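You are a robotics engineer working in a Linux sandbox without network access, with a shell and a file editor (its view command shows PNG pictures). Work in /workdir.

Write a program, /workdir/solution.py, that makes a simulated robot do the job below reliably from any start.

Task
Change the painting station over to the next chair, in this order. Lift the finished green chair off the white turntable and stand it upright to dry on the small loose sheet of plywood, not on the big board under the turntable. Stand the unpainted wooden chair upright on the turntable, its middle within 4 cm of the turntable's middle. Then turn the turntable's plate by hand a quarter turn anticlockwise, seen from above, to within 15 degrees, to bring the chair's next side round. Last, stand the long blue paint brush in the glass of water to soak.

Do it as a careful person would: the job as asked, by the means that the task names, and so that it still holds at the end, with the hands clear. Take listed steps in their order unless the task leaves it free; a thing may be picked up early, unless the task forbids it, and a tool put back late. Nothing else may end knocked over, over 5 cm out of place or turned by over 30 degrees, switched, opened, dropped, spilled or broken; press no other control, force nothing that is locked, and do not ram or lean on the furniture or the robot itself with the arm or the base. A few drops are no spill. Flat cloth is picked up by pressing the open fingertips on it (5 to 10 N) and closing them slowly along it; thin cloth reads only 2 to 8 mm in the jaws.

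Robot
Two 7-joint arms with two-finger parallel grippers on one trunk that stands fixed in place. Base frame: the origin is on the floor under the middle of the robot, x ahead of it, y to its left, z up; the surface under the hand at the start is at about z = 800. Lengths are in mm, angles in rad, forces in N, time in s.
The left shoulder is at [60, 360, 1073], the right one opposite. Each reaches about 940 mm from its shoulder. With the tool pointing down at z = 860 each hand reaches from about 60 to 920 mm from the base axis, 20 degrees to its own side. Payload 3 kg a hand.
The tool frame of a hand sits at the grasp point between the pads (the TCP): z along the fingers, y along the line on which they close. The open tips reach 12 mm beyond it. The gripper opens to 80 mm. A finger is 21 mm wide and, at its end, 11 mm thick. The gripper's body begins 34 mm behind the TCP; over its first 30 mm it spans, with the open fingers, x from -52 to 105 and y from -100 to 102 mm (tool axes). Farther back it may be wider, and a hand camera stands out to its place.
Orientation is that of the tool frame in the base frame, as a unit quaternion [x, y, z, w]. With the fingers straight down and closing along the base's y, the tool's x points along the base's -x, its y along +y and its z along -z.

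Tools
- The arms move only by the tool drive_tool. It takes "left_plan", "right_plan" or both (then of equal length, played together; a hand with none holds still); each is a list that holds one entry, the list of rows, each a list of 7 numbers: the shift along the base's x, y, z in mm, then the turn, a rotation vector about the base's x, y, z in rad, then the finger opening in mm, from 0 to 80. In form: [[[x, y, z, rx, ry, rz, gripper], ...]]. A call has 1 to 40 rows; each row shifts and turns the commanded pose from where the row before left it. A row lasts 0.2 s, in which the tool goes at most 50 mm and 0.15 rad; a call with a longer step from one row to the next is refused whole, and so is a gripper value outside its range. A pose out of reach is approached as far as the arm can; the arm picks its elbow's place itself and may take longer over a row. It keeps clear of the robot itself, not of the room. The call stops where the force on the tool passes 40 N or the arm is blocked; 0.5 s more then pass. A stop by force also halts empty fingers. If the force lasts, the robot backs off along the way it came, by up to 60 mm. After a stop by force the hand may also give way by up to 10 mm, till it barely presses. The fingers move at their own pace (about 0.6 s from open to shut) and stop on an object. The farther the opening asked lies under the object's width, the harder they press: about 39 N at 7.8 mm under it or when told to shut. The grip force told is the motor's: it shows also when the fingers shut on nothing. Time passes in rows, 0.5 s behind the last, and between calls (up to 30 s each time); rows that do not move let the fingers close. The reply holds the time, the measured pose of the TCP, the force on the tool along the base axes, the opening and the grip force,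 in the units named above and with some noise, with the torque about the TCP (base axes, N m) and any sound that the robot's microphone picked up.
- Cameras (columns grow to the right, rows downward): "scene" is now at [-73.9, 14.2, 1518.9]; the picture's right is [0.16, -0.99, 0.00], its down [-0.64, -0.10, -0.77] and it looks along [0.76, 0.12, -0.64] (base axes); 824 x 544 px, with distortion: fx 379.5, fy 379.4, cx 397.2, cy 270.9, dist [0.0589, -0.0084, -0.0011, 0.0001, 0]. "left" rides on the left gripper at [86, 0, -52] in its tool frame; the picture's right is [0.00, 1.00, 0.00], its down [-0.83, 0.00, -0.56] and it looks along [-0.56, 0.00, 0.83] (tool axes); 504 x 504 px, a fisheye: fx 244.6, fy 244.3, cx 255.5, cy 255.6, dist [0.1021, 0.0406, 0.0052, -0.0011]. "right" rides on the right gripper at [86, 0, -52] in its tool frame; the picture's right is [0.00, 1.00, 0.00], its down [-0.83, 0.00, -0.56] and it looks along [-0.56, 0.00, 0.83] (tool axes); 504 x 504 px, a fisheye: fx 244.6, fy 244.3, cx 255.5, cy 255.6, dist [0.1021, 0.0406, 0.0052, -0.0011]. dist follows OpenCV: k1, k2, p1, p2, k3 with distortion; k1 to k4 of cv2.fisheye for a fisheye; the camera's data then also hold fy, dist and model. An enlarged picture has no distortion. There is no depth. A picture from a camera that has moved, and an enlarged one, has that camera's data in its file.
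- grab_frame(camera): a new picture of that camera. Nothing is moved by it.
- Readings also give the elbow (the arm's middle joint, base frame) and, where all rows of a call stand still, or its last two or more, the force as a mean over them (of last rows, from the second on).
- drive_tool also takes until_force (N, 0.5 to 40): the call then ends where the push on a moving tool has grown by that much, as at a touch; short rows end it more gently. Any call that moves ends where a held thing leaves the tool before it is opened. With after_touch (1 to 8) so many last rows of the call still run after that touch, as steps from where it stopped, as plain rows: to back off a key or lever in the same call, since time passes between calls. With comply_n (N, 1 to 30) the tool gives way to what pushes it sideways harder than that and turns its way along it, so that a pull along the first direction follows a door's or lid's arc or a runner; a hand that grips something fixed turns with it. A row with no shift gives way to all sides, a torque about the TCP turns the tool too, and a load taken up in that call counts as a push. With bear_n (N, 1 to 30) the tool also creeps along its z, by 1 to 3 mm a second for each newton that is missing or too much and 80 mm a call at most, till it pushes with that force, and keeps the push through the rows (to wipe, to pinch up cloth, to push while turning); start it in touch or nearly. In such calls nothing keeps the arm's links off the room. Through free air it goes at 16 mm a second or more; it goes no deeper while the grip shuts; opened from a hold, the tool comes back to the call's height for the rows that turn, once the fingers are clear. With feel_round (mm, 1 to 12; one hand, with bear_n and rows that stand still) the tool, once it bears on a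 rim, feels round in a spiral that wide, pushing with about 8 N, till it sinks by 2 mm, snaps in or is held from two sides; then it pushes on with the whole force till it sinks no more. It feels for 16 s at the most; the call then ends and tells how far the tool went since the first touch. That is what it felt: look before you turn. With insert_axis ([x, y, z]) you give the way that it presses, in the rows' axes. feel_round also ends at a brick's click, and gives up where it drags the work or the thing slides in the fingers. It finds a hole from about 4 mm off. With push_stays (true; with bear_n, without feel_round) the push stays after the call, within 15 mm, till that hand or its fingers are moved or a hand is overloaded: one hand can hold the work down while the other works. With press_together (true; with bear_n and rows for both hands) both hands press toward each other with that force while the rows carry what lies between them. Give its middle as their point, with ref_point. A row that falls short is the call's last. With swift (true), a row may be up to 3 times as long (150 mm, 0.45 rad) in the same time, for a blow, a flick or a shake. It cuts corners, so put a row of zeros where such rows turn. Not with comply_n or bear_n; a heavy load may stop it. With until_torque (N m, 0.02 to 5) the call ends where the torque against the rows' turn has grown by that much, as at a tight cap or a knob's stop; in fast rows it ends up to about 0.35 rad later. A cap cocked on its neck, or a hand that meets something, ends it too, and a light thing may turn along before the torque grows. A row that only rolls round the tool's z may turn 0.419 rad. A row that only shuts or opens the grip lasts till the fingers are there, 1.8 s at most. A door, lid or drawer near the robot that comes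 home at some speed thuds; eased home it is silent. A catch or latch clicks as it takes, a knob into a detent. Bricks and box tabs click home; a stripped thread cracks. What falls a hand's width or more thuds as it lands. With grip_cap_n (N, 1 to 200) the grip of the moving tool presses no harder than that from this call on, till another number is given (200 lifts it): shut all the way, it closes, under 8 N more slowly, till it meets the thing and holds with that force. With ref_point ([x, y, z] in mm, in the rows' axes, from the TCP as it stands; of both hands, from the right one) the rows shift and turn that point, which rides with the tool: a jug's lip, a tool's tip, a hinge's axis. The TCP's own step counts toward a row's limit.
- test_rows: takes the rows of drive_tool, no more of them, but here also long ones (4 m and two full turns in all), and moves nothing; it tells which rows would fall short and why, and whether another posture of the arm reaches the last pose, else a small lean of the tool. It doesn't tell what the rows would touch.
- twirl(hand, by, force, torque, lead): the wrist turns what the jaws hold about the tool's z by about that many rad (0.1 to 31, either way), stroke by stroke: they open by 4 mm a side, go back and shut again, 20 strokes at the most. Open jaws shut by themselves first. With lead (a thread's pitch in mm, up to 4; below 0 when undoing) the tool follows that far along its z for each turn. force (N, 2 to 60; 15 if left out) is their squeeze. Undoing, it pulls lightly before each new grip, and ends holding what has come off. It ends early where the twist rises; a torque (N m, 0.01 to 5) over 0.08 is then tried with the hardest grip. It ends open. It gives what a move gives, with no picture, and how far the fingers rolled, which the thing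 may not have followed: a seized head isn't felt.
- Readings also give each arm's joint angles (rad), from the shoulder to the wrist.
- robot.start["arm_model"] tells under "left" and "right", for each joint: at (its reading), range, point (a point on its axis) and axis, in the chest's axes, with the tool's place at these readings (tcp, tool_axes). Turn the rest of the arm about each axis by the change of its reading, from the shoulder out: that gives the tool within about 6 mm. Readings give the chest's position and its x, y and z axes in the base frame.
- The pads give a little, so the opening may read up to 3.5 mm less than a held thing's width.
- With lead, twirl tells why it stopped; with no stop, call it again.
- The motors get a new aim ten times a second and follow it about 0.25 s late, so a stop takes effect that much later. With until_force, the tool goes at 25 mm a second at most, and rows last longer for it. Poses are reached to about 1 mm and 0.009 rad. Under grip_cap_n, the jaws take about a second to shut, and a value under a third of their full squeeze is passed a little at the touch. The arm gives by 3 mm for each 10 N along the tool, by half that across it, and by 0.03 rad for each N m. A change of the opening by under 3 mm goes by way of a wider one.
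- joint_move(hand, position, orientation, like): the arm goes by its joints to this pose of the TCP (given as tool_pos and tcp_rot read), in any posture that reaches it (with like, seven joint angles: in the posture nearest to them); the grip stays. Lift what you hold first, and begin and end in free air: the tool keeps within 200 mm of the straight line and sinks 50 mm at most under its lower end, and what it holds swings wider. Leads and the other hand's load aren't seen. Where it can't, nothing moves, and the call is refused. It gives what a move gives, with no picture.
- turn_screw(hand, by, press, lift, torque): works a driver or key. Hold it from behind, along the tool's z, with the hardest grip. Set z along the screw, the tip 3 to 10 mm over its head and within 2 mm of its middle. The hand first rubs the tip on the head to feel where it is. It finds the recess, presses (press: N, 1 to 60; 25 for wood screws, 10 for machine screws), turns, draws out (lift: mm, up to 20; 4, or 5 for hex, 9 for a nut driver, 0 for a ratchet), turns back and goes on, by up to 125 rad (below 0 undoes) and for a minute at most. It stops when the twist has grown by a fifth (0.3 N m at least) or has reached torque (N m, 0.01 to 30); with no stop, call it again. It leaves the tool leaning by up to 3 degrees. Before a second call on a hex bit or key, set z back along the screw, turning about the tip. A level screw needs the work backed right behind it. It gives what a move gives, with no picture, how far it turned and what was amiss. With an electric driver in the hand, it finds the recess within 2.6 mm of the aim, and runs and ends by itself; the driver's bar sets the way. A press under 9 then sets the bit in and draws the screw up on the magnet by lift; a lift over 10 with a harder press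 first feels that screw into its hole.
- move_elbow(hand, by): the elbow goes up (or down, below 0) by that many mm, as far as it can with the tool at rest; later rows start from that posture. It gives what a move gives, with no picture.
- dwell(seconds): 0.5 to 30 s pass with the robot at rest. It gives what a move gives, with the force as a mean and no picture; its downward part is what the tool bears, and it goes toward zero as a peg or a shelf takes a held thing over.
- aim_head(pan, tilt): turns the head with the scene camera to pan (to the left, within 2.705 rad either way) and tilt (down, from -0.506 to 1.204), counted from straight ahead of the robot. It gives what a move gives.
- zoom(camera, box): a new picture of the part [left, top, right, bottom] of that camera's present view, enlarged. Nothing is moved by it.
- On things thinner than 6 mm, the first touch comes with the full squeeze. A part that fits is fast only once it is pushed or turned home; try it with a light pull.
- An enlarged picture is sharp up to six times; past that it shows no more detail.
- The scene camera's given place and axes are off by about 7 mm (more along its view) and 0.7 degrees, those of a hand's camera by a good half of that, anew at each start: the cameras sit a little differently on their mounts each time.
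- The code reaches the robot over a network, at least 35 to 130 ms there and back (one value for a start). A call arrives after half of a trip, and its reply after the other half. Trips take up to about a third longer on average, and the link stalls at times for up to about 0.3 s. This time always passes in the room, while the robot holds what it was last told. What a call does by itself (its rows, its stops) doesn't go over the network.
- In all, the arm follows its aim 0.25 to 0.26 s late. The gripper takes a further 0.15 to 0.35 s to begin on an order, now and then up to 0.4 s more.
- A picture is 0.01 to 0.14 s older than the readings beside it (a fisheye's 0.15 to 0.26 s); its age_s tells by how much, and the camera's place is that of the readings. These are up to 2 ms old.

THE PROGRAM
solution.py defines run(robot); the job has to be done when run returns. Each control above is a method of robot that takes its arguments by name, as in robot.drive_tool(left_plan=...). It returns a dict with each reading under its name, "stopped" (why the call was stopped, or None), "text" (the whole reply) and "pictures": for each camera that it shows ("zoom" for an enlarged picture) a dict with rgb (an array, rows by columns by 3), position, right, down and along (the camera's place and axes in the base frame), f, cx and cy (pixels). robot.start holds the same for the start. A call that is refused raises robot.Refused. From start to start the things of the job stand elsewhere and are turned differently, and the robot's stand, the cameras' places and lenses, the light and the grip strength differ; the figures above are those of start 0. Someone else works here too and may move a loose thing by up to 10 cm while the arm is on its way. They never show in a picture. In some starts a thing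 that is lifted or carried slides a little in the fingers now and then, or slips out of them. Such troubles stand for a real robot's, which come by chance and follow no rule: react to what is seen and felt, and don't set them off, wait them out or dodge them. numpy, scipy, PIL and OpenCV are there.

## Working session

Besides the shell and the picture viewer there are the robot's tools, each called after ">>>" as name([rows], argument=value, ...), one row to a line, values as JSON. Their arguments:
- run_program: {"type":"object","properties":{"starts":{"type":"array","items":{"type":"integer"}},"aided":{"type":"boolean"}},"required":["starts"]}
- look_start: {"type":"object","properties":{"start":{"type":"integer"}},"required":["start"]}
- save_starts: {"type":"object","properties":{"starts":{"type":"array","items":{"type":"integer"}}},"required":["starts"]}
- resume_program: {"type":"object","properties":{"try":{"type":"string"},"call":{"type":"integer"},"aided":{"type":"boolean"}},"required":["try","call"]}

Start 0 reads:
t: 0.0
left_tool_pos: [657.8, 37.6, 1121.8]
left_tcp_rot: [0.0, 1.0, 0.0, 0.0]
left_ft_force: [-0.2, 0.8, -0.6]
left_ft_torque: [0.0, -0.01, 0.01]
left_width: 79.9
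left_grip_force: 0.1
left_joint angles: [0.464, 0.398, 0.038, 1.395, -0.016, 1.349, 0.503]
left_elbow: [234.0, 269.1, 1332.4]
right_tool_pos: [475.0, -413.6, 1104.0]
right_tcp_rot: [0.0, 1.0, 0.0, 0.0]
right_ft_force: [0.4, -0.6, 0.2]
right_ft_torque: [-0.02, 0.01, -0.01]
right_width: 80.0
right_grip_force: 0.0
right_joint angles: [-0.122, -0.419, -0.007, 2.417, -0.003, 1.143, -0.126]
right_elbow: [7.2, -355.6, 1396.2]
chest position: [-0.0, -0.1, 1073.0]
chest axes: [[1.0, 0.0, 0.0], [0.0, 1.0, 0.0], [0.0, 0.0, 1.0]]
head pan, tilt: [0.155, 0.7]
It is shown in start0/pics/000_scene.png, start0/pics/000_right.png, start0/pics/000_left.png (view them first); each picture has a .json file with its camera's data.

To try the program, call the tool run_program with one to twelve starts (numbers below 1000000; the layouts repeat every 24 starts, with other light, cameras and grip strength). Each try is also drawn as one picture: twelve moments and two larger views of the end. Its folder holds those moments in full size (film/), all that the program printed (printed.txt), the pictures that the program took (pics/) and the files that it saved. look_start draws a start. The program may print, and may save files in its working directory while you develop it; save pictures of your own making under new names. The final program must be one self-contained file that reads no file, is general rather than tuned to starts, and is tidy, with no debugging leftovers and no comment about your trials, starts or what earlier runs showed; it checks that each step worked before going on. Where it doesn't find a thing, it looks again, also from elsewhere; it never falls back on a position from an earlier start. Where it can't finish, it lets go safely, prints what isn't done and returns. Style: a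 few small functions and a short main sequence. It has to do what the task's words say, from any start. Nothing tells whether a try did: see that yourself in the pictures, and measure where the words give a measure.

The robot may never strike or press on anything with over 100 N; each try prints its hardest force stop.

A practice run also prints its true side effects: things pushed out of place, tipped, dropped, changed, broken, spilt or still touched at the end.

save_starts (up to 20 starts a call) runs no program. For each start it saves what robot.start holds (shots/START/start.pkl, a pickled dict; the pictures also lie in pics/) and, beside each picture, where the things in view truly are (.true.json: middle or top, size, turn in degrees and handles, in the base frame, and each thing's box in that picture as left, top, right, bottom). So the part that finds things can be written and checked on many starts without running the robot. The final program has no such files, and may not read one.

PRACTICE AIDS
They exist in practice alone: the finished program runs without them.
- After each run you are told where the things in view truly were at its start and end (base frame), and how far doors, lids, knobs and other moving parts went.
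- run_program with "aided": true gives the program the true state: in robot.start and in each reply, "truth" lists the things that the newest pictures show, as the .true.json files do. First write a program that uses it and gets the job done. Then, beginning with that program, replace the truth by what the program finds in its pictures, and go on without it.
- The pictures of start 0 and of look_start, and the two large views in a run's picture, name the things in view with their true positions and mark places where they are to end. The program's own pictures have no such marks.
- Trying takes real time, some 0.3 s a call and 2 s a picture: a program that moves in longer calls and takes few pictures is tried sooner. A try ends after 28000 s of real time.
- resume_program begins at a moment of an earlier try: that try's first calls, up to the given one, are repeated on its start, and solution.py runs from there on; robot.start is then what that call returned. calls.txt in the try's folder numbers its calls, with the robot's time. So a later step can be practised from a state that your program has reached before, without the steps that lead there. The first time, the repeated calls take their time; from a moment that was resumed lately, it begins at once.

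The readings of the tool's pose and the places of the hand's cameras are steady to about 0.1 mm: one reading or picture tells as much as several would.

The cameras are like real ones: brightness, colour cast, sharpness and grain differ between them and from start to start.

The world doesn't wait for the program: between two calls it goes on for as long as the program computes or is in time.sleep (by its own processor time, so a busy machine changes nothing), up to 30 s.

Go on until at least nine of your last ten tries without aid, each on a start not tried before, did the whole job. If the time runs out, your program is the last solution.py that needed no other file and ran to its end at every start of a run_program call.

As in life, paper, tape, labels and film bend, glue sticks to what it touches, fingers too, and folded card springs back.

```bash
cd /workdir; ls -laR . | head -50; cat start0/pics/*.json; nproc; free -g; python3 -c "import cv2, scipy, numpy; print(cv2.__version__, scipy.__version__, numpy.__version__)"; pip list 2>/dev/null
```

```text
.:
total 16
drwxr-xr-x  4 agent agent 4096 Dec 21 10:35 .
drwxr-xr-x 22 root  root  4096 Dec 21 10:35 ..
drwxr-xr-x  2 agent agent 4096 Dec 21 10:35 pics
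drwxr-xr-x  3 agent agent 4096 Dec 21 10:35 start0

./pics:
total 8
drwxr-xr-x 2 agent agent 4096 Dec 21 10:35 .
drwxr-xr-x 4 agent agent 4096 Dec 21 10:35 ..

./start0:
total 12
drwxr-xr-x 3 agent agent 4096 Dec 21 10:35 .
drwxr-xr-x 4 agent agent 4096 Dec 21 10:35 ..
drwxr-xr-x 2 agent agent 4096 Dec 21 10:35 pics

./start0/pics:
total 1256
drwxr-xr-x 2 agent agent   4096 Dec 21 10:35 .
drwxr-xr-x 3 agent agent   4096 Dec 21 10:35 ..
-rw-r--r-- 1 agent agent    267 Jan  1  1970 000_left.json
-rw-r--r-- 1 agent agent 348772 Jan  1  1970 000_left.png
-rw-r--r-- 1 agent agent    271 Jan  1  1970 000_right.json
-rw-r--r-- 1 agent agent 323593 Jan  1  1970 000_right.png
-rw-r--r-- 1 agent agent    270 Jan  1  1970 000_scene.json
-rw-r--r-- 1 agent agent 584005 Jan  1  1970 000_scene.png
{"position": [571.2, 37.8, 1173.6], "right": [0.0002, 1.0, -0.0014], "down": [0.827, 0.0006, 0.5621], "along": [0.5621, -0.0013, -0.827], "f": 244.6, "cx": 255.5, "cy": 255.6, "fy": 244.3, "dist": [0.1021, 0.0406, 0.0052, -0.0011], "model": "fisheye", "age_s": 0.209}{"position": [388.5, -414.8, 1155.7], "right": [0.0004, 1.0, -0.0012], "down": [0.8269, 0.0003, 0.5622], "along": [0.5622, -0.0013, -0.8269], "f": 244.6, "cx": 255.5, "cy": 255.6, "fy": 244.3, "dist": [0.1021, 0.0406, 0.0052, -0.0011], "model": "fisheye", "age_s": 0.242}{"position": [-73.9, 14.2, 1518.9], "right": [0.1553, -0.9879, 0.0], "down": [-0.636, -0.1, -0.7652], "along": [0.7559, 0.1188, -0.6438], "f": 379.5, "cx": 397.2, "cy": 270.9, "fy": 379.4, "dist": [0.0589, -0.0084, -0.0011, 0.0001, 0], "model": "radial", "age_s": 0.025}2
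               total        used        free      shared  buff/cache   available
Mem:               3           0           3           0           0           3
Swap:              0           0           0
4.12.0 1.16.1 2.3.5
```

View /workdir/start0/pics/000_scene.png

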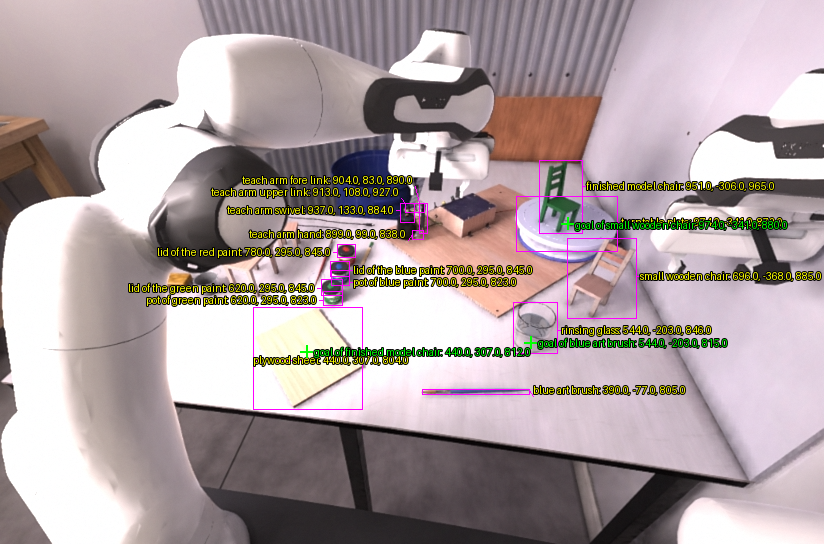

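View /workdir/start0/pics/000_left.png

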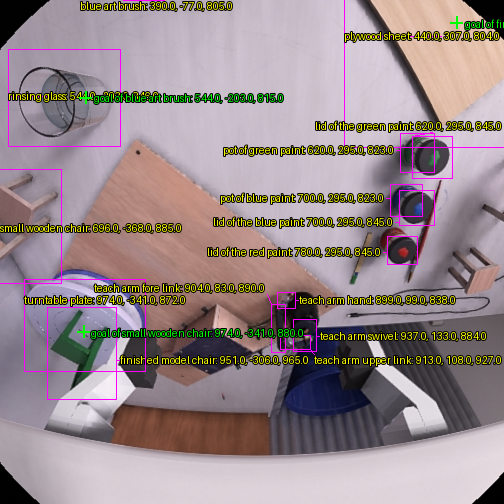

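View /workdir/start0/pics/000_right.png

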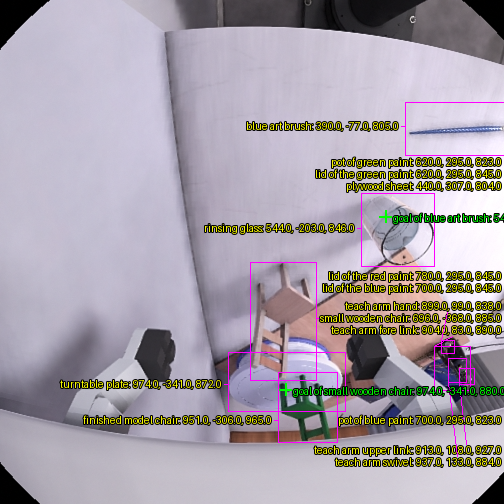

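>>> save_starts(starts=[0,1,2,3,4,5,6,7,8,9,10,11])

```text
shots/0: start.pkl, pics/000_scene.true.json, pics/000_right.true.json, pics/000_left.true.json
shots/1: start.pkl, pics/000_scene.true.json, pics/000_right.true.json, pics/000_left.true.json
shots/2: start.pkl, pics/000_scene.true.json, pics/000_right.true.json, pics/000_left.true.json
shots/3: start.pkl, pics/000_scene.true.json, pics/000_right.true.json, pics/000_left.true.json
shots/4: start.pkl, pics/000_scene.true.json, pics/000_right.true.json, pics/000_left.true.json
shots/5: start.pkl, pics/000_scene.true.json, pics/000_right.true.json, pics/000_left.true.json
shots/6: start.pkl, pics/000_scene.true.json, pics/000_right.true.json, pics/000_left.true.json
shots/7: start.pkl, pics/000_scene.true.json, pics/000_right.true.json, pics/000_left.true.json
shots/8: start.pkl, pics/000_scene.true.json, pics/000_right.true.json, pics/000_left.true.json
shots/9: start.pkl, pics/000_scene.true.json, pics/000_right.true.json, pics/000_left.true.json
shots/10: start.pkl, pics/000_scene.true.json, pics/000_right.true.json, pics/000_left.true.json
shots/11: start.pkl, pics/000_scene.true.json, pics/000_right.true.json, pics/000_left.true.json
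```

```bash
cd /workdir; ls -R shots/0; cat shots/0/pics/000_scene.true.json; python3 -c "
import pickle
s=pickle.load(open('shots/0/start.pkl','rb'))
for k,v in s.items():
    if k=='pictures':
        for c,p in v.items():
            print(c,{a:(b if a!='rgb' else b.shape) for a,b in p.items()})
    else: print(k,repr(v))
"
```

```text
shots/0:
pics
start.pkl

shots/0/pics:
000_left.json
000_left.png
000_left.true.json
000_right.json
000_right.png
000_right.true.json
000_scene.json
000_scene.png
000_scene.true.json
{"time_s": 0.0, "things": [{"name": "finished model chair", "centre": [951.0, -306.0, 965.0], "size": [72.0, 90.0, 170.0], "yaw": 132.0, "tilt": 0, "foot_top_z": [880.0, 1049.0], "box": [539, 160, 582, 233]}, {"name": "plywood sheet", "centre": [440.0, 307.0, 804.0], "size": [225.0, 164.0, 9.0], "yaw": -136.0, "tilt": 0, "foot_top_z": [800.0, 809.0], "box": [253, 307, 362, 409]}, {"name": "small wooden chair", "centre": [696.0, -368.0, 885.0], "size": [72.0, 90.0, 170.0], "yaw": 50.0, "tilt": 0, "foot_top_z": [800.0, 969.0], "box": [567, 238, 636, 318]}, {"name": "turntable", "top": [974.0, -341.0, 880.0], "size": [190.0, 190.0], "yaw": -180.0}, {"name": "turntable plate", "centre": [974.0, -341.0, 872.0], "handles": [[836.0, -341.0, 872.0]], "moves": "turns", "axis": [0.0, 0.0, 1.0], "pivot": [974.0, -341.0, 870.0], "now": 0.0, "shut_open": [0.0, 90.0], "box": [516, 196, 617, 251]}, {"name": "blue art brush", "centre": [390.0, -77.0, 805.0], "size": [225.0, 9.0, 10.0], "yaw": 100.0, "tilt": 0, "foot_top_z": [800.0, 810.0], "box": [422, 389, 529, 394]}, {"name": "rinsing glass", "centre": [544.0, -203.0, 846.0], "size": [80.0, 78.0, 92.0], "yaw": -10.0, "tilt": 0, "foot_top_z": [800.0, 892.0], "box": [513, 302, 557, 353]}, {"name": "teach arm upper link",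 "centre": [913.0, 108.0, 927.0], "handles": [[915.0, 112.0, 925.0]], "moves": "turns", "axis": [-0.77, 0.64, 0.0], "pivot": [938.0, 133.0, 909.0], "now": -0.0, "shut_open": [0.0, 60.0], "box": [405, 203, 424, 212]}, {"name": "teach arm fore link", "centre": [904.0, 83.0, 890.0], "handles": [[903.0, 83.0, 896.0]], "moves": "turns", "axis": [-0.77, 0.64, 0.0], "pivot": [894.0, 89.0, 941.0], "now": 0.0, "shut_open": [0.0, 100.0], "box": [419, 203, 427, 233]}, {"name": "teach arm hand", "centre": [899.0, 99.0, 838.0], "handles": [[900.0, 103.0, 833.0]], "moves": "turns", "axis": [-0.77, 0.64, 0.0], "pivot": [902.0, 86.0, 850.0], "now": 0.0, "shut_open": [0.0, 110.0], "box": [412, 230, 423, 239]}, {"name": "lid of the green paint", "centre": [620.0, 295.0, 845.0], "size": [52.0, 51.0, 12.0], "yaw": 180.0, "tilt": 0, "foot_top_z": [839.0, 850.0], "box": [321, 279, 342, 295]}, {"name": "lid of the blue paint", "centre": [700.0, 295.0, 845.0], "size": [52.0, 51.0, 12.0], "yaw": 180.0, "tilt": 0, "foot_top_z": [839.0, 850.0], "box": [330, 261, 349, 276]}, {"name": "teach arm swivel", "centre": [937.0, 133.0, 884.0], "handles": [[934.0, 135.0, 877.0]], "moves": "turns", "axis": [0.0, 0.0, 1.0], "pivot": [934.0, 135.0, 880.0], "now": -0.0, "shut_open": [0.0, -45.0], "box": [400, 203, 414, 222]}, {"name": "lid of the red paint", "centre": [780.0, 295.0, 845.0], "size": [52.0, 51.0, 12.0], "yaw": 180.0, "tilt": 0, "foot_top_z": [839.0, 850.0], "box": [337, 244, 355, 257]}, {"name": "pot of green paint", "centre": [620.0, 295.0, 823.0], "size": [48.0, 48.0, 47.0], "yaw": 180.0, "tilt": 0, "foot_top_z": [800.0, 847.0], "box": [323, 291, 342, 305]}, {"name": "pot of blue paint", "centre": [700.0, 295.0, 823.0], "size": [48.0, 48.0, 47.0], "yaw": 180.0, "tilt": 0, "foot_top_z": [800.0,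 847.0], "box": [331, 270, 349, 285]}]}stopped None
text 't: 0.0\nleft_tool_pos: [657.8, 37.6, 1121.8]\nleft_tcp_rot: [0.0, 1.0, 0.0, 0.0]\nleft_ft_force: [-0.2, 0.8, -0.6]\nleft_ft_torque: [0.0, -0.01, 0.01]\nleft_width: 79.9\nleft_grip_force: 0.1\nleft_joint angles: [0.464, 0.398, 0.038, 1.395, -0.016, 1.349, 0.503]\nleft_elbow: [234.0, 269.1, 1332.4]\nright_tool_pos: [475.0, -413.6, 1104.0]\nright_tcp_rot: [0.0, 1.0, 0.0, 0.0]\nright_ft_force: [0.4, -0.6, 0.2]\nright_ft_torque: [-0.02, 0.01, -0.01]\nright_width: 80.0\nright_grip_force: 0.0\nright_joint angles: [-0.122, -0.419, -0.007, 2.417, -0.003, 1.143, -0.126]\nright_elbow: [7.2, -355.6, 1396.2]\nchest position: [-0.0, -0.1, 1073.0]\nchest axes: [[1.0, 0.0, 0.0], [0.0, 1.0, 0.0], [0.0, 0.0, 1.0]]\nhead pan, tilt: [0.155, 0.7]'
t 0.0
left_tool_pos [657.8, 37.6, 1121.8]
left_tcp_rot [0.0, 1.0, 0.0, 0.0]
left_ft_force [-0.2, 0.8, -0.6]
left_ft_torque [0.0, -0.01, 0.01]
left_width 79.9
left_grip_force 0.1
left_joint angles [0.464, 0.398, 0.038, 1.395, -0.016, 1.349, 0.503]
left_elbow [234.0, 269.1, 1332.4]
right_tool_pos [475.0, -413.6, 1104.0]
right_tcp_rot [0.0, 1.0, 0.0, 0.0]
right_ft_force [0.4, -0.6, 0.2]
right_ft_torque [-0.02, 0.01, -0.01]
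right_width 80.0
right_grip_force 0.0
right_joint angles [-0.122, -0.419, -0.007, 2.417, -0.003, 1.143, -0.126]
right_elbow [7.2, -355.6, 1396.2]
chest position [-0.0, -0.1, 1073.0]
chest axes [[1.0, 0.0, 0.0], [0.0, 1.0, 0.0], [0.0, 0.0, 1.0]]
head pan, tilt [0.155, 0.7]
scene {'position': array([ -73.9,   14.2, 1518.9]), 'right': array([ 0.1553, -0.9879,  0.    ]), 'down': array([-0.636 , -0.1   , -0.7652]), 'along': array([ 0.7559,  0.1188, -0.6438]), 'f': 379.5, 'cx': 397.2, 'cy': 270.9, 'fy': 379.4, 'dist': array([ 0.0589, -0.0084, -0.0011,  0.0001,  0.    ]), 'model': 'radial', 'age_s': 0.025, 'rgb': (544, 824, 3)}
right {'position': array([ 388.5, -414.8, 1155.7]), 'right': array([ 4.0e-04,  1.0e+00, -1.2e-03]), 'down': array([8.269e-01, 3.000e-04, 5.622e-01]), 'along': array([ 0.5622, -0.0013, -0.8269]), 'f': 244.6, 'cx': 255.5, 'cy': 255.6, 'fy': 244.3, 'dist': array([ 0.1021,  0.0406,  0.0052, -0.0011]), 'model': 'fisheye', 'age_s': 0.242, 'rgb': (504, 504, 3)}
left {'position': array([ 571.2,   37.8, 1173.6]), 'right': array([ 2.0e-04,  1.0e+00, -1.4e-03]), 'down': array([8.270e-01, 6.000e-04, 5.621e-01]), 'along': array([ 0.5621, -0.0013, -0.827 ]), 'f': 244.6, 'cx': 255.5, 'cy': 255.6, 'fy': 244.3, 'dist': array([ 0.1021,  0.0406,  0.0052, -0.0011]), 'model': 'fisheye', 'age_s': 0.209, 'rgb': (504, 504, 3)}
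arm_model {'left': {'at': [0.46373, 0.39811, 0.03892, 1.39365, -0.01553, 1.34984, 0.50318], 'range': [[-2.86234, 2.86234], [-1.72788, 1.72788], [-2.86234, 2.86234], [0.10472, 3.03687], [-2.86234, 2.86234], [-0.57596, 3.12414], [-3.64774, 2.07694]], 'point': [[60.0, 360.0, 0.0], [60.0, 360.0, 0.0], [169.6, 305.2, 291.3], [236.1, 268.3, 259.3], [580.8, 80.1, 255.7], [580.8, 80.1, 255.7], [657.9, 37.7, 148.8]], 'axis': [[0.0, 0.0, -1.0], [0.4473, 0.8944, 0.0], [-0.3468, 0.1734, -0.9218], [0.4791, 0.8776, -0.0151], [-0.8549, 0.4704, 0.2189], [0.4821, 0.8761, 0.0], [-0.0001, 0.0001, 1.0]], 'slides': [False, False, False, False, False, False, False], 'tcp': [657.9, 37.7, 48.8], 'tool_axes': [[-1.0, -0.0001, -0.0001], [-0.0001, 1.0, -0.0001], [0.0001, -0.0001, -1.0]]}, 'right': {'at': [-0.12182, -0.41923, -0.00611, 2.41798, -0.00279, 1.14284, -0.12619], 'range': [[-2.86234, 2.86234], [-1.72788, 1.72788], [-2.86234, 2.86234], [0.10472, 3.03687], [-2.86234, 2.86234], [-0.57596, 3.12414], [-3.64774, 2.07694]], 'point': [[60.0, -360.0, 0.0], [60.0, -360.0, 0.0], [-67.7, -344.4, 288.6], [7.1, -354.0, 322.2], [387.6, -402.6, 237.9], [387.6, -402.6, 237.9], [474.9, -413.6, 130.9]], 'axis': [[0.0, 0.0, 1.0], [0.1214, 0.9926, 0.0], [-0.404, 0.0494, 0.9134], [0.127, 0.9919, 0.0025], [0.9026, -0.1145, -0.415], [0.1259, 0.9921, 0.0], [0.0, 0.0, -1.0]], 'slides': [False, False, False, False, False, False, False], 'tcp': [474.9, -413.6, 30.9], 'tool_axes': [[-1.0, -0.0001, 0.0], [-0.0001, 1.0, 0.0], [0.0, 0.0, -1.0]]}}
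```

View /workdir/shots/0/pics/000_scene.png

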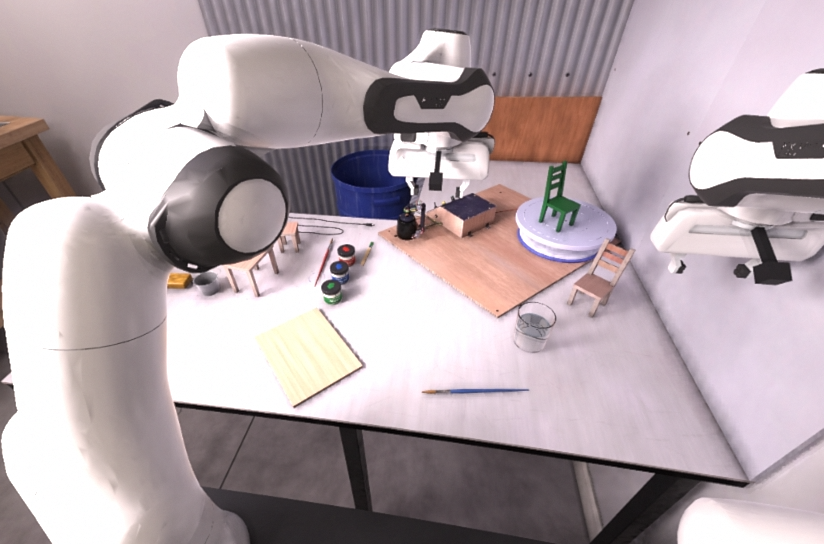

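```bash
cd /workdir; mkdir -p dev; cat > dev/summ.py <<'E'
import json,pickle,sys,glob,numpy as np
from PIL import Image
ids=[int(a) for a in sys.argv[1:]]
for i in ids:
    s=pickle.load(open(f'shots/{i}/start.pkl','rb'))
    T={}
    for c in ['scene','left','right']:
        for t in json.load(open(f'shots/{i}/pics/000_{c}.true.json'))['things']: T[t['name']]=t
    print('---',i,'L',s['left_tool_pos'],'R',s['right_tool_pos'],'head',s['head pan, tilt'],'chest',s['chest position'],s['pictures']['scene']['position'],s['pictures']['scene']['f'])
    for n in ['finished model chair','small wooden chair','turntable','turntable plate','plywood sheet','blue art brush','rinsing glass','pot of green paint','teach arm swivel']:
        t=T.get(n)
        if t: print('   ',n,t.get('centre',t.get('top')),t.get('size'),t.get('yaw'),t.get('foot_top_z'),t.get('handles'))
        else: print('   ',n,'MISSING')
    print('    others',[n for n in T if 'teach' not in n and 'paint' not in n and n not in ['finished model chair','small wooden chair','turntable','turntable plate','plywood sheet','blue art brush','rinsing glass']])
E
python3 dev/summ.py 0 1 2 3 4 5 6 7 8 9 10 11
python3 -c "
from PIL import Image
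for k in range(3):
    W=Image.new('RGB',(824*2,544*2))
    for j in range(4):
        W.paste(Image.open(f'shots/{k*4+j}/pics/000_scene.png'),((j%2)*824,(j//2)*544))
    W.save(f'dev/m{k}.png')
"
```

```text
--- 0 L [657.8, 37.6, 1121.8] R [475.0, -413.6, 1104.0] head [0.155, 0.7] chest [-0.0, -0.1, 1073.0] [ -73.9   14.2 1518.9] 379.5
    finished model chair [951.0, -306.0, 965.0] [72.0, 90.0, 170.0] 132.0 [880.0, 1049.0] None
    small wooden chair [696.0, -368.0, 885.0] [72.0, 90.0, 170.0] 50.0 [800.0, 969.0] None
    turntable [974.0, -341.0, 880.0] [190.0, 190.0] -180.0 None None
    turntable plate [974.0, -341.0, 872.0] None None None [[836.0, -341.0, 872.0]]
    plywood sheet [440.0, 307.0, 804.0] [225.0, 164.0, 9.0] -136.0 [800.0, 809.0] None
    blue art brush [390.0, -77.0, 805.0] [225.0, 9.0, 10.0] 100.0 [800.0, 810.0] None
    rinsing glass [544.0, -203.0, 846.0] [80.0, 78.0, 92.0] -10.0 [800.0, 892.0] None
    pot of green paint [620.0, 295.0, 823.0] [48.0, 48.0, 47.0] 180.0 [800.0, 847.0] None
    teach arm swivel [937.0, 133.0, 884.0] None None None [[934.0, 135.0, 877.0]]
    others []
--- 1 L [637.4, 35.4, 1145.2] R [328.9, -356.6, 1202.0] head [-0.161, 0.789] chest [0.0, -0.1, 1073.0] [ -78.3  -13.8 1510.9] 388.3
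    finished model chair [950.0, -290.0, 965.0] [72.0, 90.0, 170.0] -37.0 [880.0, 1049.0] None
    small wooden chair [573.0, -474.0, 885.0] [72.0, 90.0, 170.0] -31.0 [800.0, 970.0] None
    turntable [923.0, -341.0, 880.0] [190.0, 190.0] 180.0 None None
    turntable plate [923.0, -341.0, 872.0] None None None [[785.0, -341.0, 872.0]]
    plywood sheet [334.0, 207.0, 804.0] [225.0, 164.0, 9.0] -107.0 [800.0, 809.0] None
    blue art brush [326.0, -258.0, 805.0] [225.0, 9.0, 10.0] 13.0 [800.0, 810.0] None
    rinsing glass [302.0, -147.0, 846.0] [80.0, 78.0, 92.0] -19.0 [800.0, 892.0] None
    pot of green paint [570.0, 295.0, 823.0] [48.0, 48.0, 47.0] 180.0 [800.0, 847.0] None
    teach arm swivel [887.0, 132.0, 884.0] None None None [[885.0, 135.0, 877.0]]
    others []
--- 2 L [334.3, -32.7, 1133.9] R [339.9, -412.8, 1114.6] head [-0.136, 0.88] chest [-0.1, -0.1, 1073.2] [ -83.   -11.2 1503.2] 384.5
    finished model chair [963.0, -377.0, 965.0] [72.0, 90.0, 170.0] -54.0 [880.0, 1049.0] None
    small wooden chair [693.0, -425.0, 885.0] [72.0, 90.0, 170.0] 73.0 [800.0, 969.0] None
    turntable [924.0, -391.0, 880.0] [190.0, 190.0] -180.0 None None
    turntable plate [924.0, -391.0, 872.0] None None None [[786.0, -391.0, 872.0]]
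    plywood sheet [378.0, 128.0, 804.0] [225.0, 164.0, 9.0] 115.0 [800.0, 809.0] None
    blue art brush [334.0, -444.0, 805.0] [225.0, 9.0, 10.0] -10.0 [800.0, 810.0] None
    rinsing glass [293.0, -330.0, 846.0] [80.0, 78.0, 92.0] 142.0 [800.0, 892.0] None
    pot of green paint MISSING
    teach arm swivel MISSING
    others []
--- 3 L [536.9, 49.6, 1133.9] R [426.7, -365.4, 1109.8] head [0.012, 0.838] chest [0.0, 0.1, 1073.0] [-7.9800e+01  1.1000e+00  1.5067e+03] 380.4
    finished model chair [944.0, -265.0, 965.0] [72.0, 90.0, 170.0] -18.0 [880.0, 1049.0] None
    small wooden chair [625.0, -431.0, 885.0] [72.0, 90.0, 170.0] -112.0 [800.0, 969.0] None
    turntable [974.0, -341.0, 880.0] [190.0, 190.0] -180.0 None None
    turntable plate [974.0, -341.0, 872.0] None None None [[836.0, -341.0, 872.0]]
    plywood sheet [434.0, 94.0, 804.0] [225.0, 164.0, 9.0] -22.0 [800.0, 809.0] None
    blue art brush [340.0, -281.0, 805.0] [225.0, 9.0, 10.0] -55.0 [800.0, 810.0] None
    rinsing glass [422.0, -104.0, 846.0] [80.0, 78.0, 92.0] -120.0 [800.0, 892.0] None
    pot of green paint [620.0, 295.0, 823.0] [48.0, 48.0, 47.0] 180.0 [800.0, 847.0] None
    teach arm swivel MISSING
    others []
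--- 4 L [656.4, 52.8, 1118.8] R [365.3, -380.9, 1109.9] head [-0.133, 0.869] chest [0.1, -0.2, 1072.8] [ -82.2  -10.8 1504.2] 359.9
    finished model chair [939.0, -349.0, 965.0] [72.0, 90.0, 170.0] -129.0 [880.0, 1049.0] None
    small wooden chair [772.0, -488.0, 885.0] [72.0, 90.0, 170.0] -123.0 [800.0, 969.0] None
    turntable [974.0, -391.0, 880.0] [190.0, 190.0] -180.0 None None
    turntable plate [974.0, -391.0, 872.0] None None None [[836.0, -391.0, 872.0]]
    plywood sheet [451.0, 142.0, 804.0] [225.0, 164.0, 9.0] -97.0 [800.0, 809.0] None
    blue art brush [527.0, -222.0, 805.0] [225.0, 9.0, 10.0] 129.0 [800.0, 810.0] None
    rinsing glass [332.0, -44.0, 846.0] [80.0, 78.0, 92.0] 160.0 [800.0, 892.0] None
    pot of green paint [620.0, 245.0, 823.0] [48.0, 48.0, 47.0] 180.0 [800.0, 847.0] None
    teach arm swivel [937.0, 83.0, 884.0] None None None [[934.0, 85.0, 877.0]]
    others []
--- 5 L [548.3, -53.8, 1120.9] R [327.1, -454.4, 1136.9] head [-0.117, 0.787] chest [-0.0, -0.0, 1073.1] [ -77.6  -10.2 1511.2] 370.4
    finished model chair [993.0, -361.0, 965.0] [72.0, 90.0, 170.0] -79.0 [880.0, 1049.0] None
    small wooden chair [611.0, -523.0, 885.0] [72.0, 90.0, 170.0] 145.0 [800.0, 969.0] None
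    turntable [923.0, -391.0, 880.0] [190.0, 190.0] 180.0 None None
    turntable plate [923.0, -391.0, 872.0] None None None [[785.0, -391.0, 872.0]]
    plywood sheet [475.0, 21.0, 804.0] [225.0, 164.0, 9.0] -23.0 [800.0, 809.0] None
    blue art brush [416.0, -476.0, 805.0] [225.0, 9.0, 10.0] 127.0 [800.0, 810.0] None
    rinsing glass [502.0, -245.0, 846.0] [80.0, 78.0, 92.0] -108.0 [800.0, 892.0] None
    pot of green paint [570.0, 245.0, 823.0] [48.0, 48.0, 47.0] 180.0 [800.0, 847.0] None
    teach arm swivel [887.0, 82.0, 884.0] None None None [[885.0, 85.0, 877.0]]
    others []
--- 6 L [523.0, 20.0, 1118.6] R [422.3, -407.0, 1139.9] head [0.094, 0.719] chest [0.0, 0.2, 1073.0] [ -74.1    8.5 1517.2] 312.2
    finished model chair [999.0, -312.0, 965.0] [72.0, 90.0, 170.0] -126.0 [880.0, 1049.0] None
    small wooden chair [673.0, -391.0, 885.0] [72.0, 90.0, 170.0] -16.0 [800.0, 969.0] None
    turntable [924.0, -341.0, 880.0] [190.0, 190.0] -180.0 None None
    turntable plate [924.0, -341.0, 872.0] None None None [[786.0, -341.0, 872.0]]
    plywood sheet [325.0, 188.0, 804.0] [225.0, 164.0, 9.0] -80.0 [800.0, 809.0] None
    blue art brush [313.0, -172.0, 805.0] [225.0, 9.0, 10.0] -149.0 [800.0, 810.0] None
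    rinsing glass [463.0, -321.0, 846.0] [80.0, 78.0, 92.0] -118.0 [800.0, 892.0] None
    pot of green paint [570.0, 295.0, 823.0] [48.0, 48.0, 47.0] 180.0 [800.0, 847.0] None
    teach arm swivel [887.0, 133.0, 884.0] None None None [[884.0, 135.0, 877.0]]
    others []
--- 7 L [485.2, 1.7, 1106.1] R [366.9, -317.3, 1150.7] head [-0.145, 0.859] chest [0.2, -0.0, 1073.3] [ -81.8  -12.  1505. ] 395.5
    finished model chair [1000.0, -316.0, 965.0] [72.0, 90.0, 170.0] -114.0 [880.0, 1049.0] None
    small wooden chair [749.0, -451.0, 885.0] [72.0, 90.0, 170.0] 105.0 [800.0, 969.0] None
    turntable [924.0, -341.0, 880.0] [190.0, 190.0] -180.0 None None
    turntable plate [924.0, -341.0, 872.0] None None None [[786.0, -341.0, 872.0]]
    plywood sheet [325.0, 71.0, 804.0] [225.0, 164.0, 9.0] 112.0 [800.0, 809.0] None
    blue art brush [327.0, -149.0, 805.0] [225.0, 9.0, 10.0] 149.0 [800.0, 810.0] None
    rinsing glass [500.0, -272.0, 846.0] [80.0, 78.0, 92.0] 100.0 [800.0, 892.0] None
    pot of green paint [570.0, 295.0, 823.0] [48.0, 48.0, 47.0] 180.0 [800.0, 847.0] None
    teach arm swivel MISSING
    others []
--- 8 L [577.8, 20.6, 1119.7] R [312.2, -371.3, 1142.4] head [0.04, 0.866] chest [0.0, -0.1, 1072.8] [ -81.4    3.4 1504.5] 402.3
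    finished model chair [941.0, -296.0, 965.0] [72.0, 90.0, 170.0] -106.0 [880.0, 1049.0] None
    small wooden chair [606.0, -438.0, 885.0] [72.0, 90.0, 170.0] 82.0 [800.0, 969.0] None
    turntable [874.0, -341.0, 880.0] [190.0, 190.0] -180.0 None None
    turntable plate [874.0, -341.0, 872.0] None None None [[736.0, -341.0, 872.0]]
    plywood sheet [348.0, 219.0, 804.0] [225.0, 164.0, 9.0] 98.0 [800.0, 809.0] None
    blue art brush [421.0, -382.0, 805.0] [225.0, 9.0, 10.0] 106.0 [800.0, 810.0] None
    rinsing glass [369.0, -178.0, 846.0] [80.0, 78.0, 92.0] -147.0 [800.0, 892.0] None
    pot of green paint MISSING
    teach arm swivel [837.0, 133.0, 884.0] None None None [[834.0, 135.0, 877.0]]
    others ['green signal wire']
--- 9 L [526.3, 8.2, 1206.1] R [428.5, -382.6, 1177.8] head [-0.173, 0.885] chest [-0.1, -0.0, 1072.9] [ -83.7  -14.1 1502.9] 415.4
    finished model chair [813.0, -339.0, 965.0] [72.0, 90.0, 170.0] 93.0 [880.0, 1049.0] None
    small wooden chair [551.0, -443.0, 885.0] [72.0, 90.0, 170.0] -120.0 [800.0, 969.0] None
    turntable MISSING
    turntable plate [873.0, -341.0, 872.0] None None None [[735.0, -341.0, 872.0]]
    plywood sheet [359.0, 195.0, 804.0] [225.0, 164.0, 9.0] 170.0 [800.0, 809.0] None
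    blue art brush [390.0, -191.0, 805.0] [225.0, 9.0, 10.0] -94.0 [800.0, 810.0] None
    rinsing glass [235.0, -76.0, 846.0] [80.0, 78.0, 92.0] 8.0 [800.0, 892.0] None
    pot of green paint MISSING
    teach arm swivel MISSING
    others []
--- 10 L [570.8, -3.3, 1177.5] R [66.5, -667.8, 1191.0] head [-0.983, 0.737] chest [0.1, -0.2, 1073.0] [-114.4  -74.5 1515.6] 339.0
    finished model chair [579.0, -1119.0, 965.0] [72.0, 90.0, 170.0] -101.0 [880.0, 1049.0] None
    small wooden chair [297.0, -944.0, 885.0] [72.0, 90.0, 170.0] 49.0 [800.0, 969.0] None
    turntable [518.0, -1071.0, 880.0] [190.0, 190.0] 135.0 None None
    turntable plate [518.0, -1071.0, 872.0] None None None [[421.0, -973.0, 872.0]]
    plywood sheet [540.0, -460.0, 804.0] [225.0, 164.0, 9.0] -141.0 [800.0, 809.0] None
    blue art brush [135.0, -671.0, 805.0] [225.0, 9.0, 10.0] 108.0 [800.0, 810.0] None
    rinsing glass [320.0, -634.0, 846.0] [80.0, 78.0, 92.0] -164.0 [800.0, 892.0] None
    pot of green paint MISSING
    teach arm swivel MISSING
    others []
--- 11 L [520.3, 44.3, 1206.3] R [356.4, -329.3, 1165.4] head [0.187, 0.857] chest [-0.2, -0.1, 1073.1] [ -82.3   15.5 1505.1] 300.4
    finished model chair [818.0, -353.0, 965.0] [72.0, 90.0, 170.0] -128.0 [880.0, 1049.0] None
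    small wooden chair [647.0, -368.0, 885.0] [72.0, 90.0, 170.0] -99.0 [800.0, 969.0] None
    turntable [874.0, -341.0, 880.0] [190.0, 190.0] 180.0 None None
    turntable plate [874.0, -341.0, 872.0] None None None [[736.0, -341.0, 872.0]]
    plywood sheet [329.0, 203.0, 804.0] [225.0, 164.0, 9.0] -163.0 [800.0, 809.0] None
    blue art brush [409.0, -238.0, 805.0] [225.0, 9.0, 10.0] -13.0 [800.0, 810.0] None
    rinsing glass [232.0, -136.0, 846.0] [80.0, 78.0, 92.0] -93.0 [800.0, 892.0] None
    pot of green paint MISSING
    teach arm swivel MISSING
    others []
```

View /workdir/dev/m0.png

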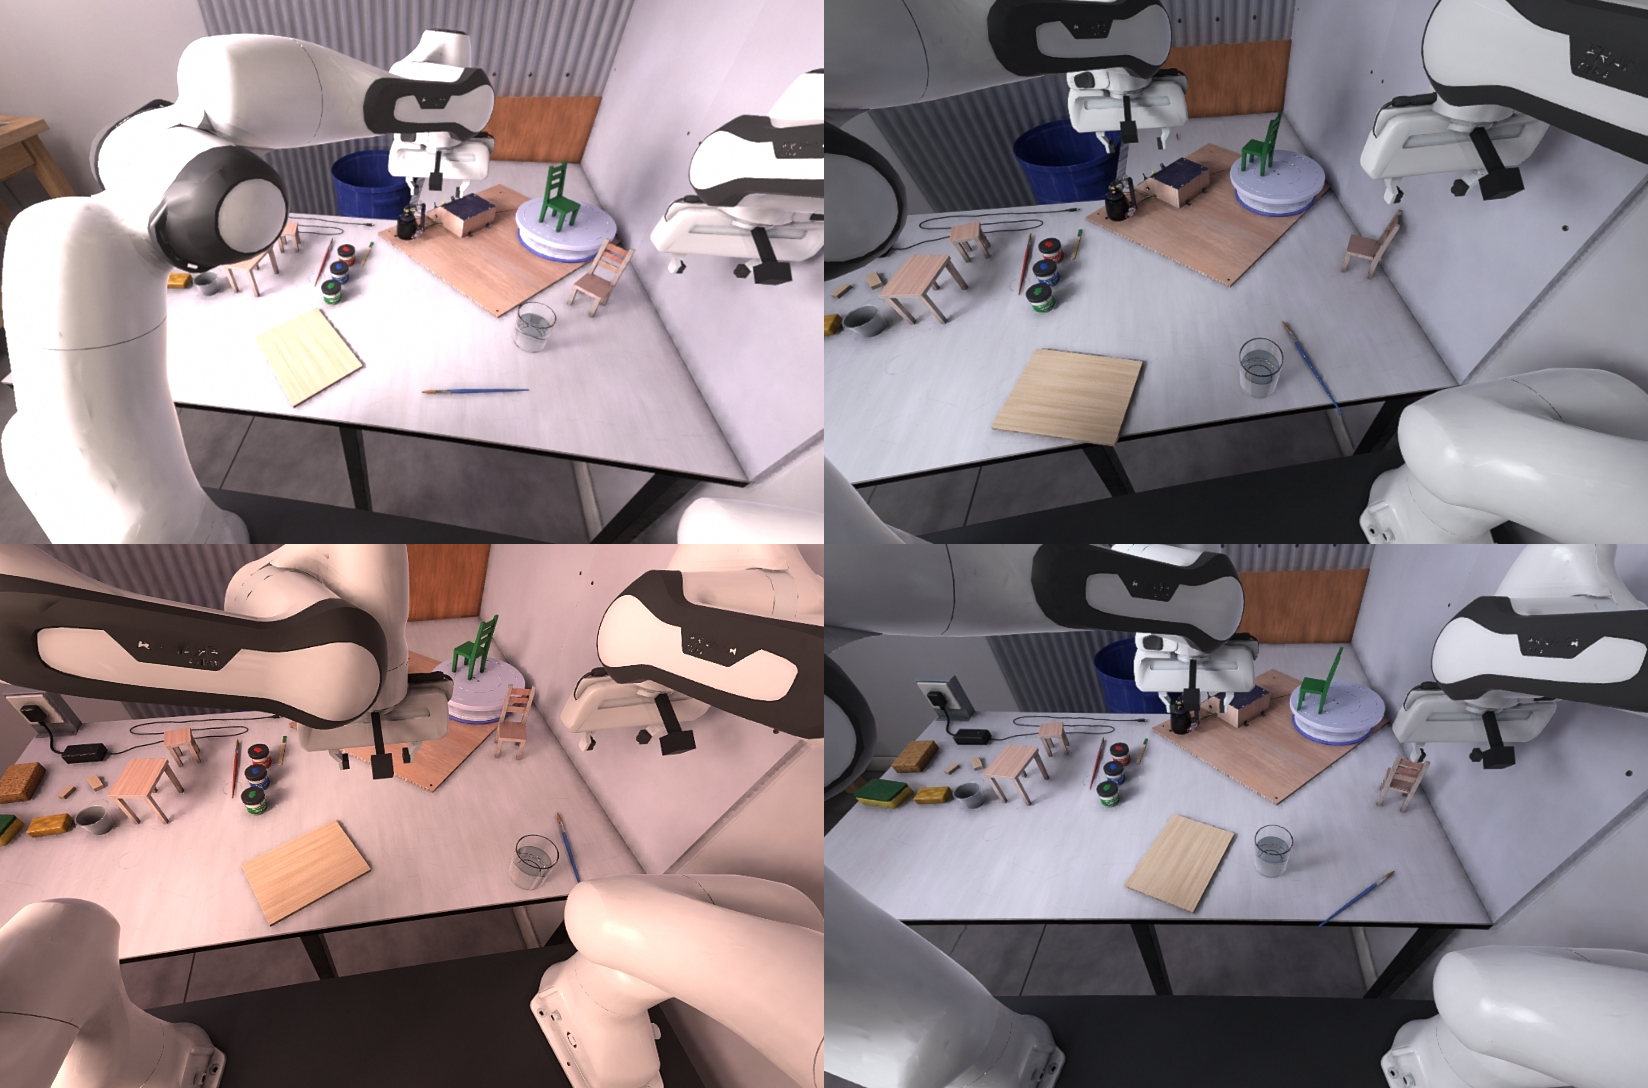

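View /workdir/dev/m1.png

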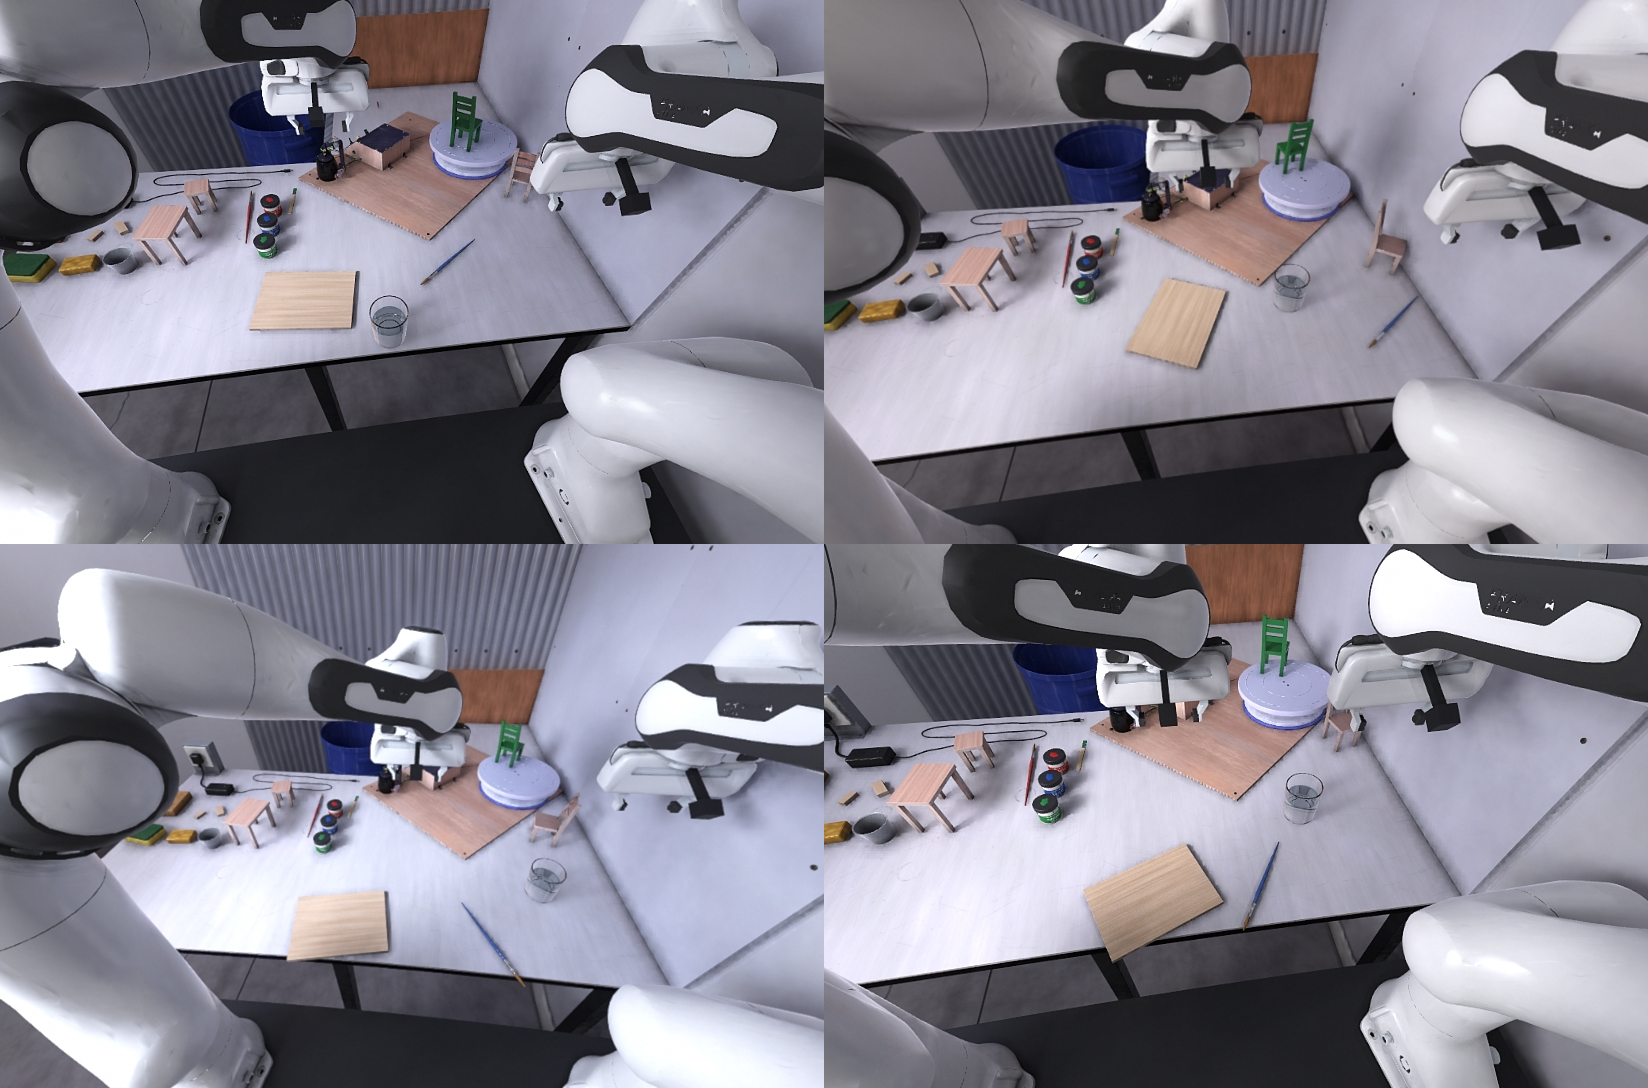

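View /workdir/dev/m2.png

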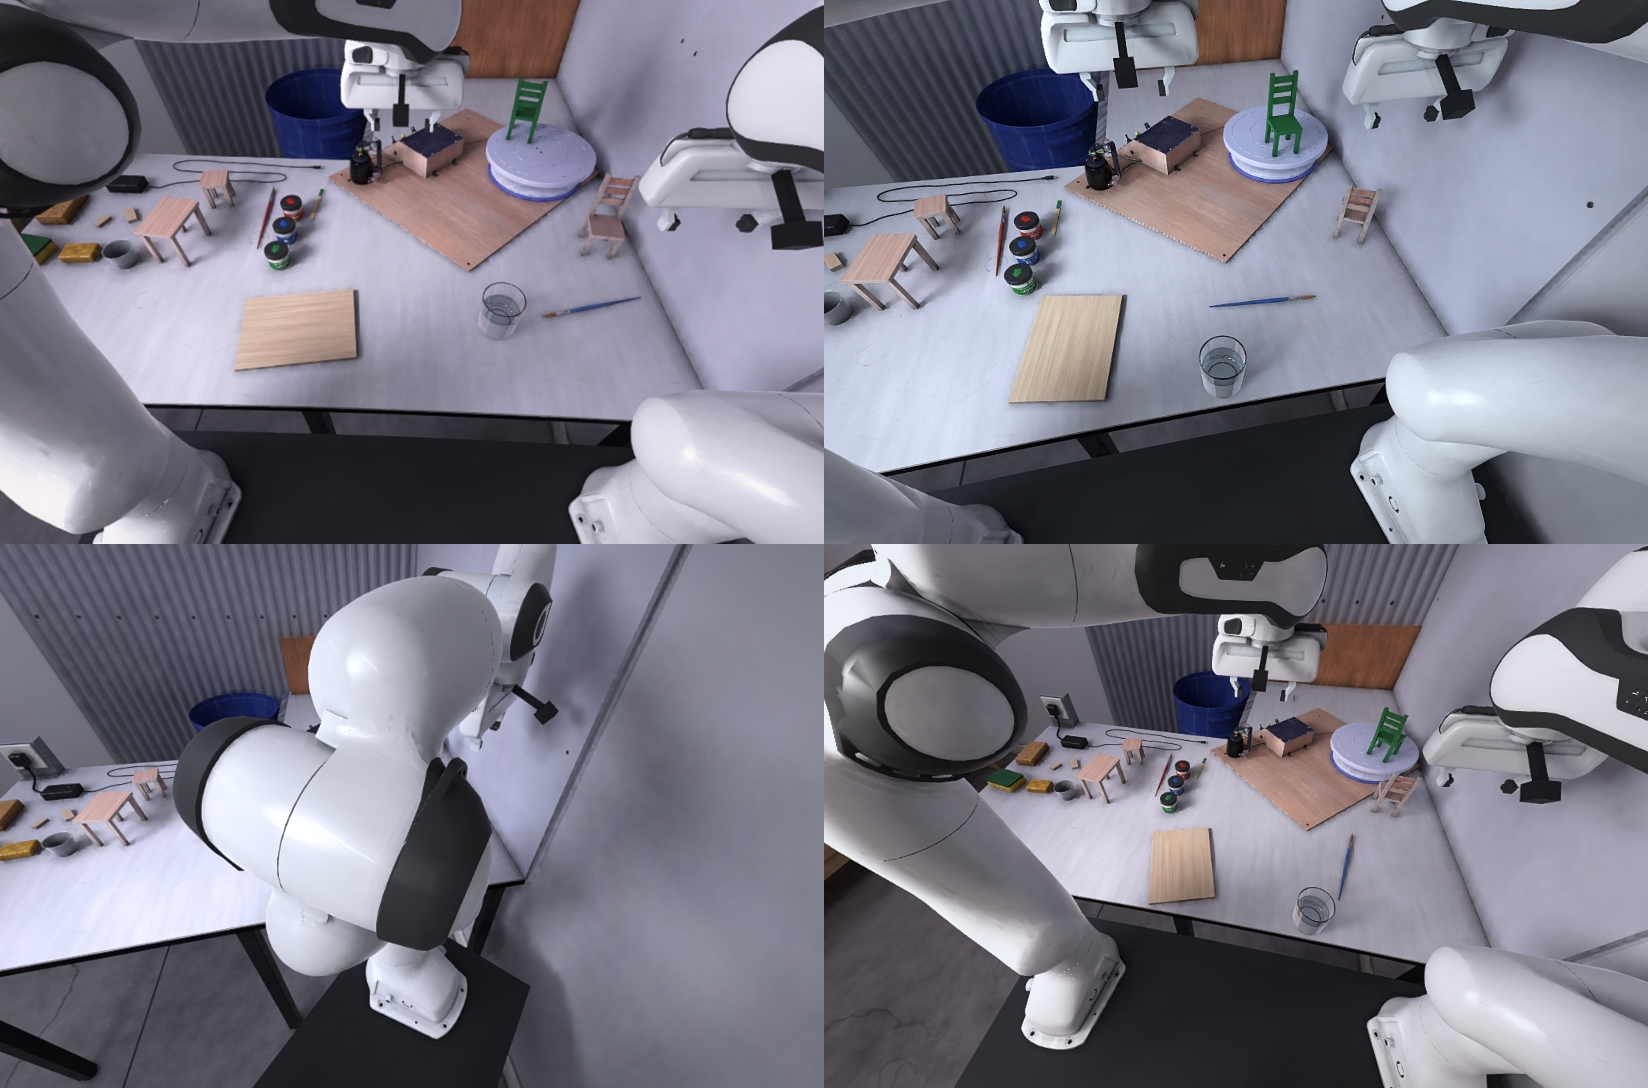

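>>> save_starts(starts=[12,13,14,15,16,17,18,19,20,21,22,23])

```text
shots/12: start.pkl, pics/000_scene.true.json, pics/000_right.true.json, pics/000_left.true.json
shots/13: start.pkl, pics/000_scene.true.json, pics/000_right.true.json, pics/000_left.true.json
shots/14: start.pkl, pics/000_scene.true.json, pics/000_right.true.json, pics/000_left.true.json
shots/15: start.pkl, pics/000_scene.true.json, pics/000_right.true.json, pics/000_left.true.json
shots/16: start.pkl, pics/000_scene.true.json, pics/000_right.true.json, pics/000_left.true.json
shots/17: start.pkl, pics/000_scene.true.json, pics/000_right.true.json, pics/000_left.true.json
shots/18: start.pkl, pics/000_scene.true.json, pics/000_right.true.json, pics/000_left.true.json
shots/19: start.pkl, pics/000_scene.true.json, pics/000_right.true.json, pics/000_left.true.json
shots/20: start.pkl, pics/000_scene.true.json, pics/000_right.true.json, pics/000_left.true.json
shots/21: start.pkl, pics/000_scene.true.json, pics/000_right.true.json, pics/000_left.true.json
shots/22: start.pkl, pics/000_scene.true.json, pics/000_right.true.json, pics/000_left.true.json
shots/23: start.pkl, pics/000_scene.true.json, pics/000_right.true.json, pics/000_left.true.json
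```

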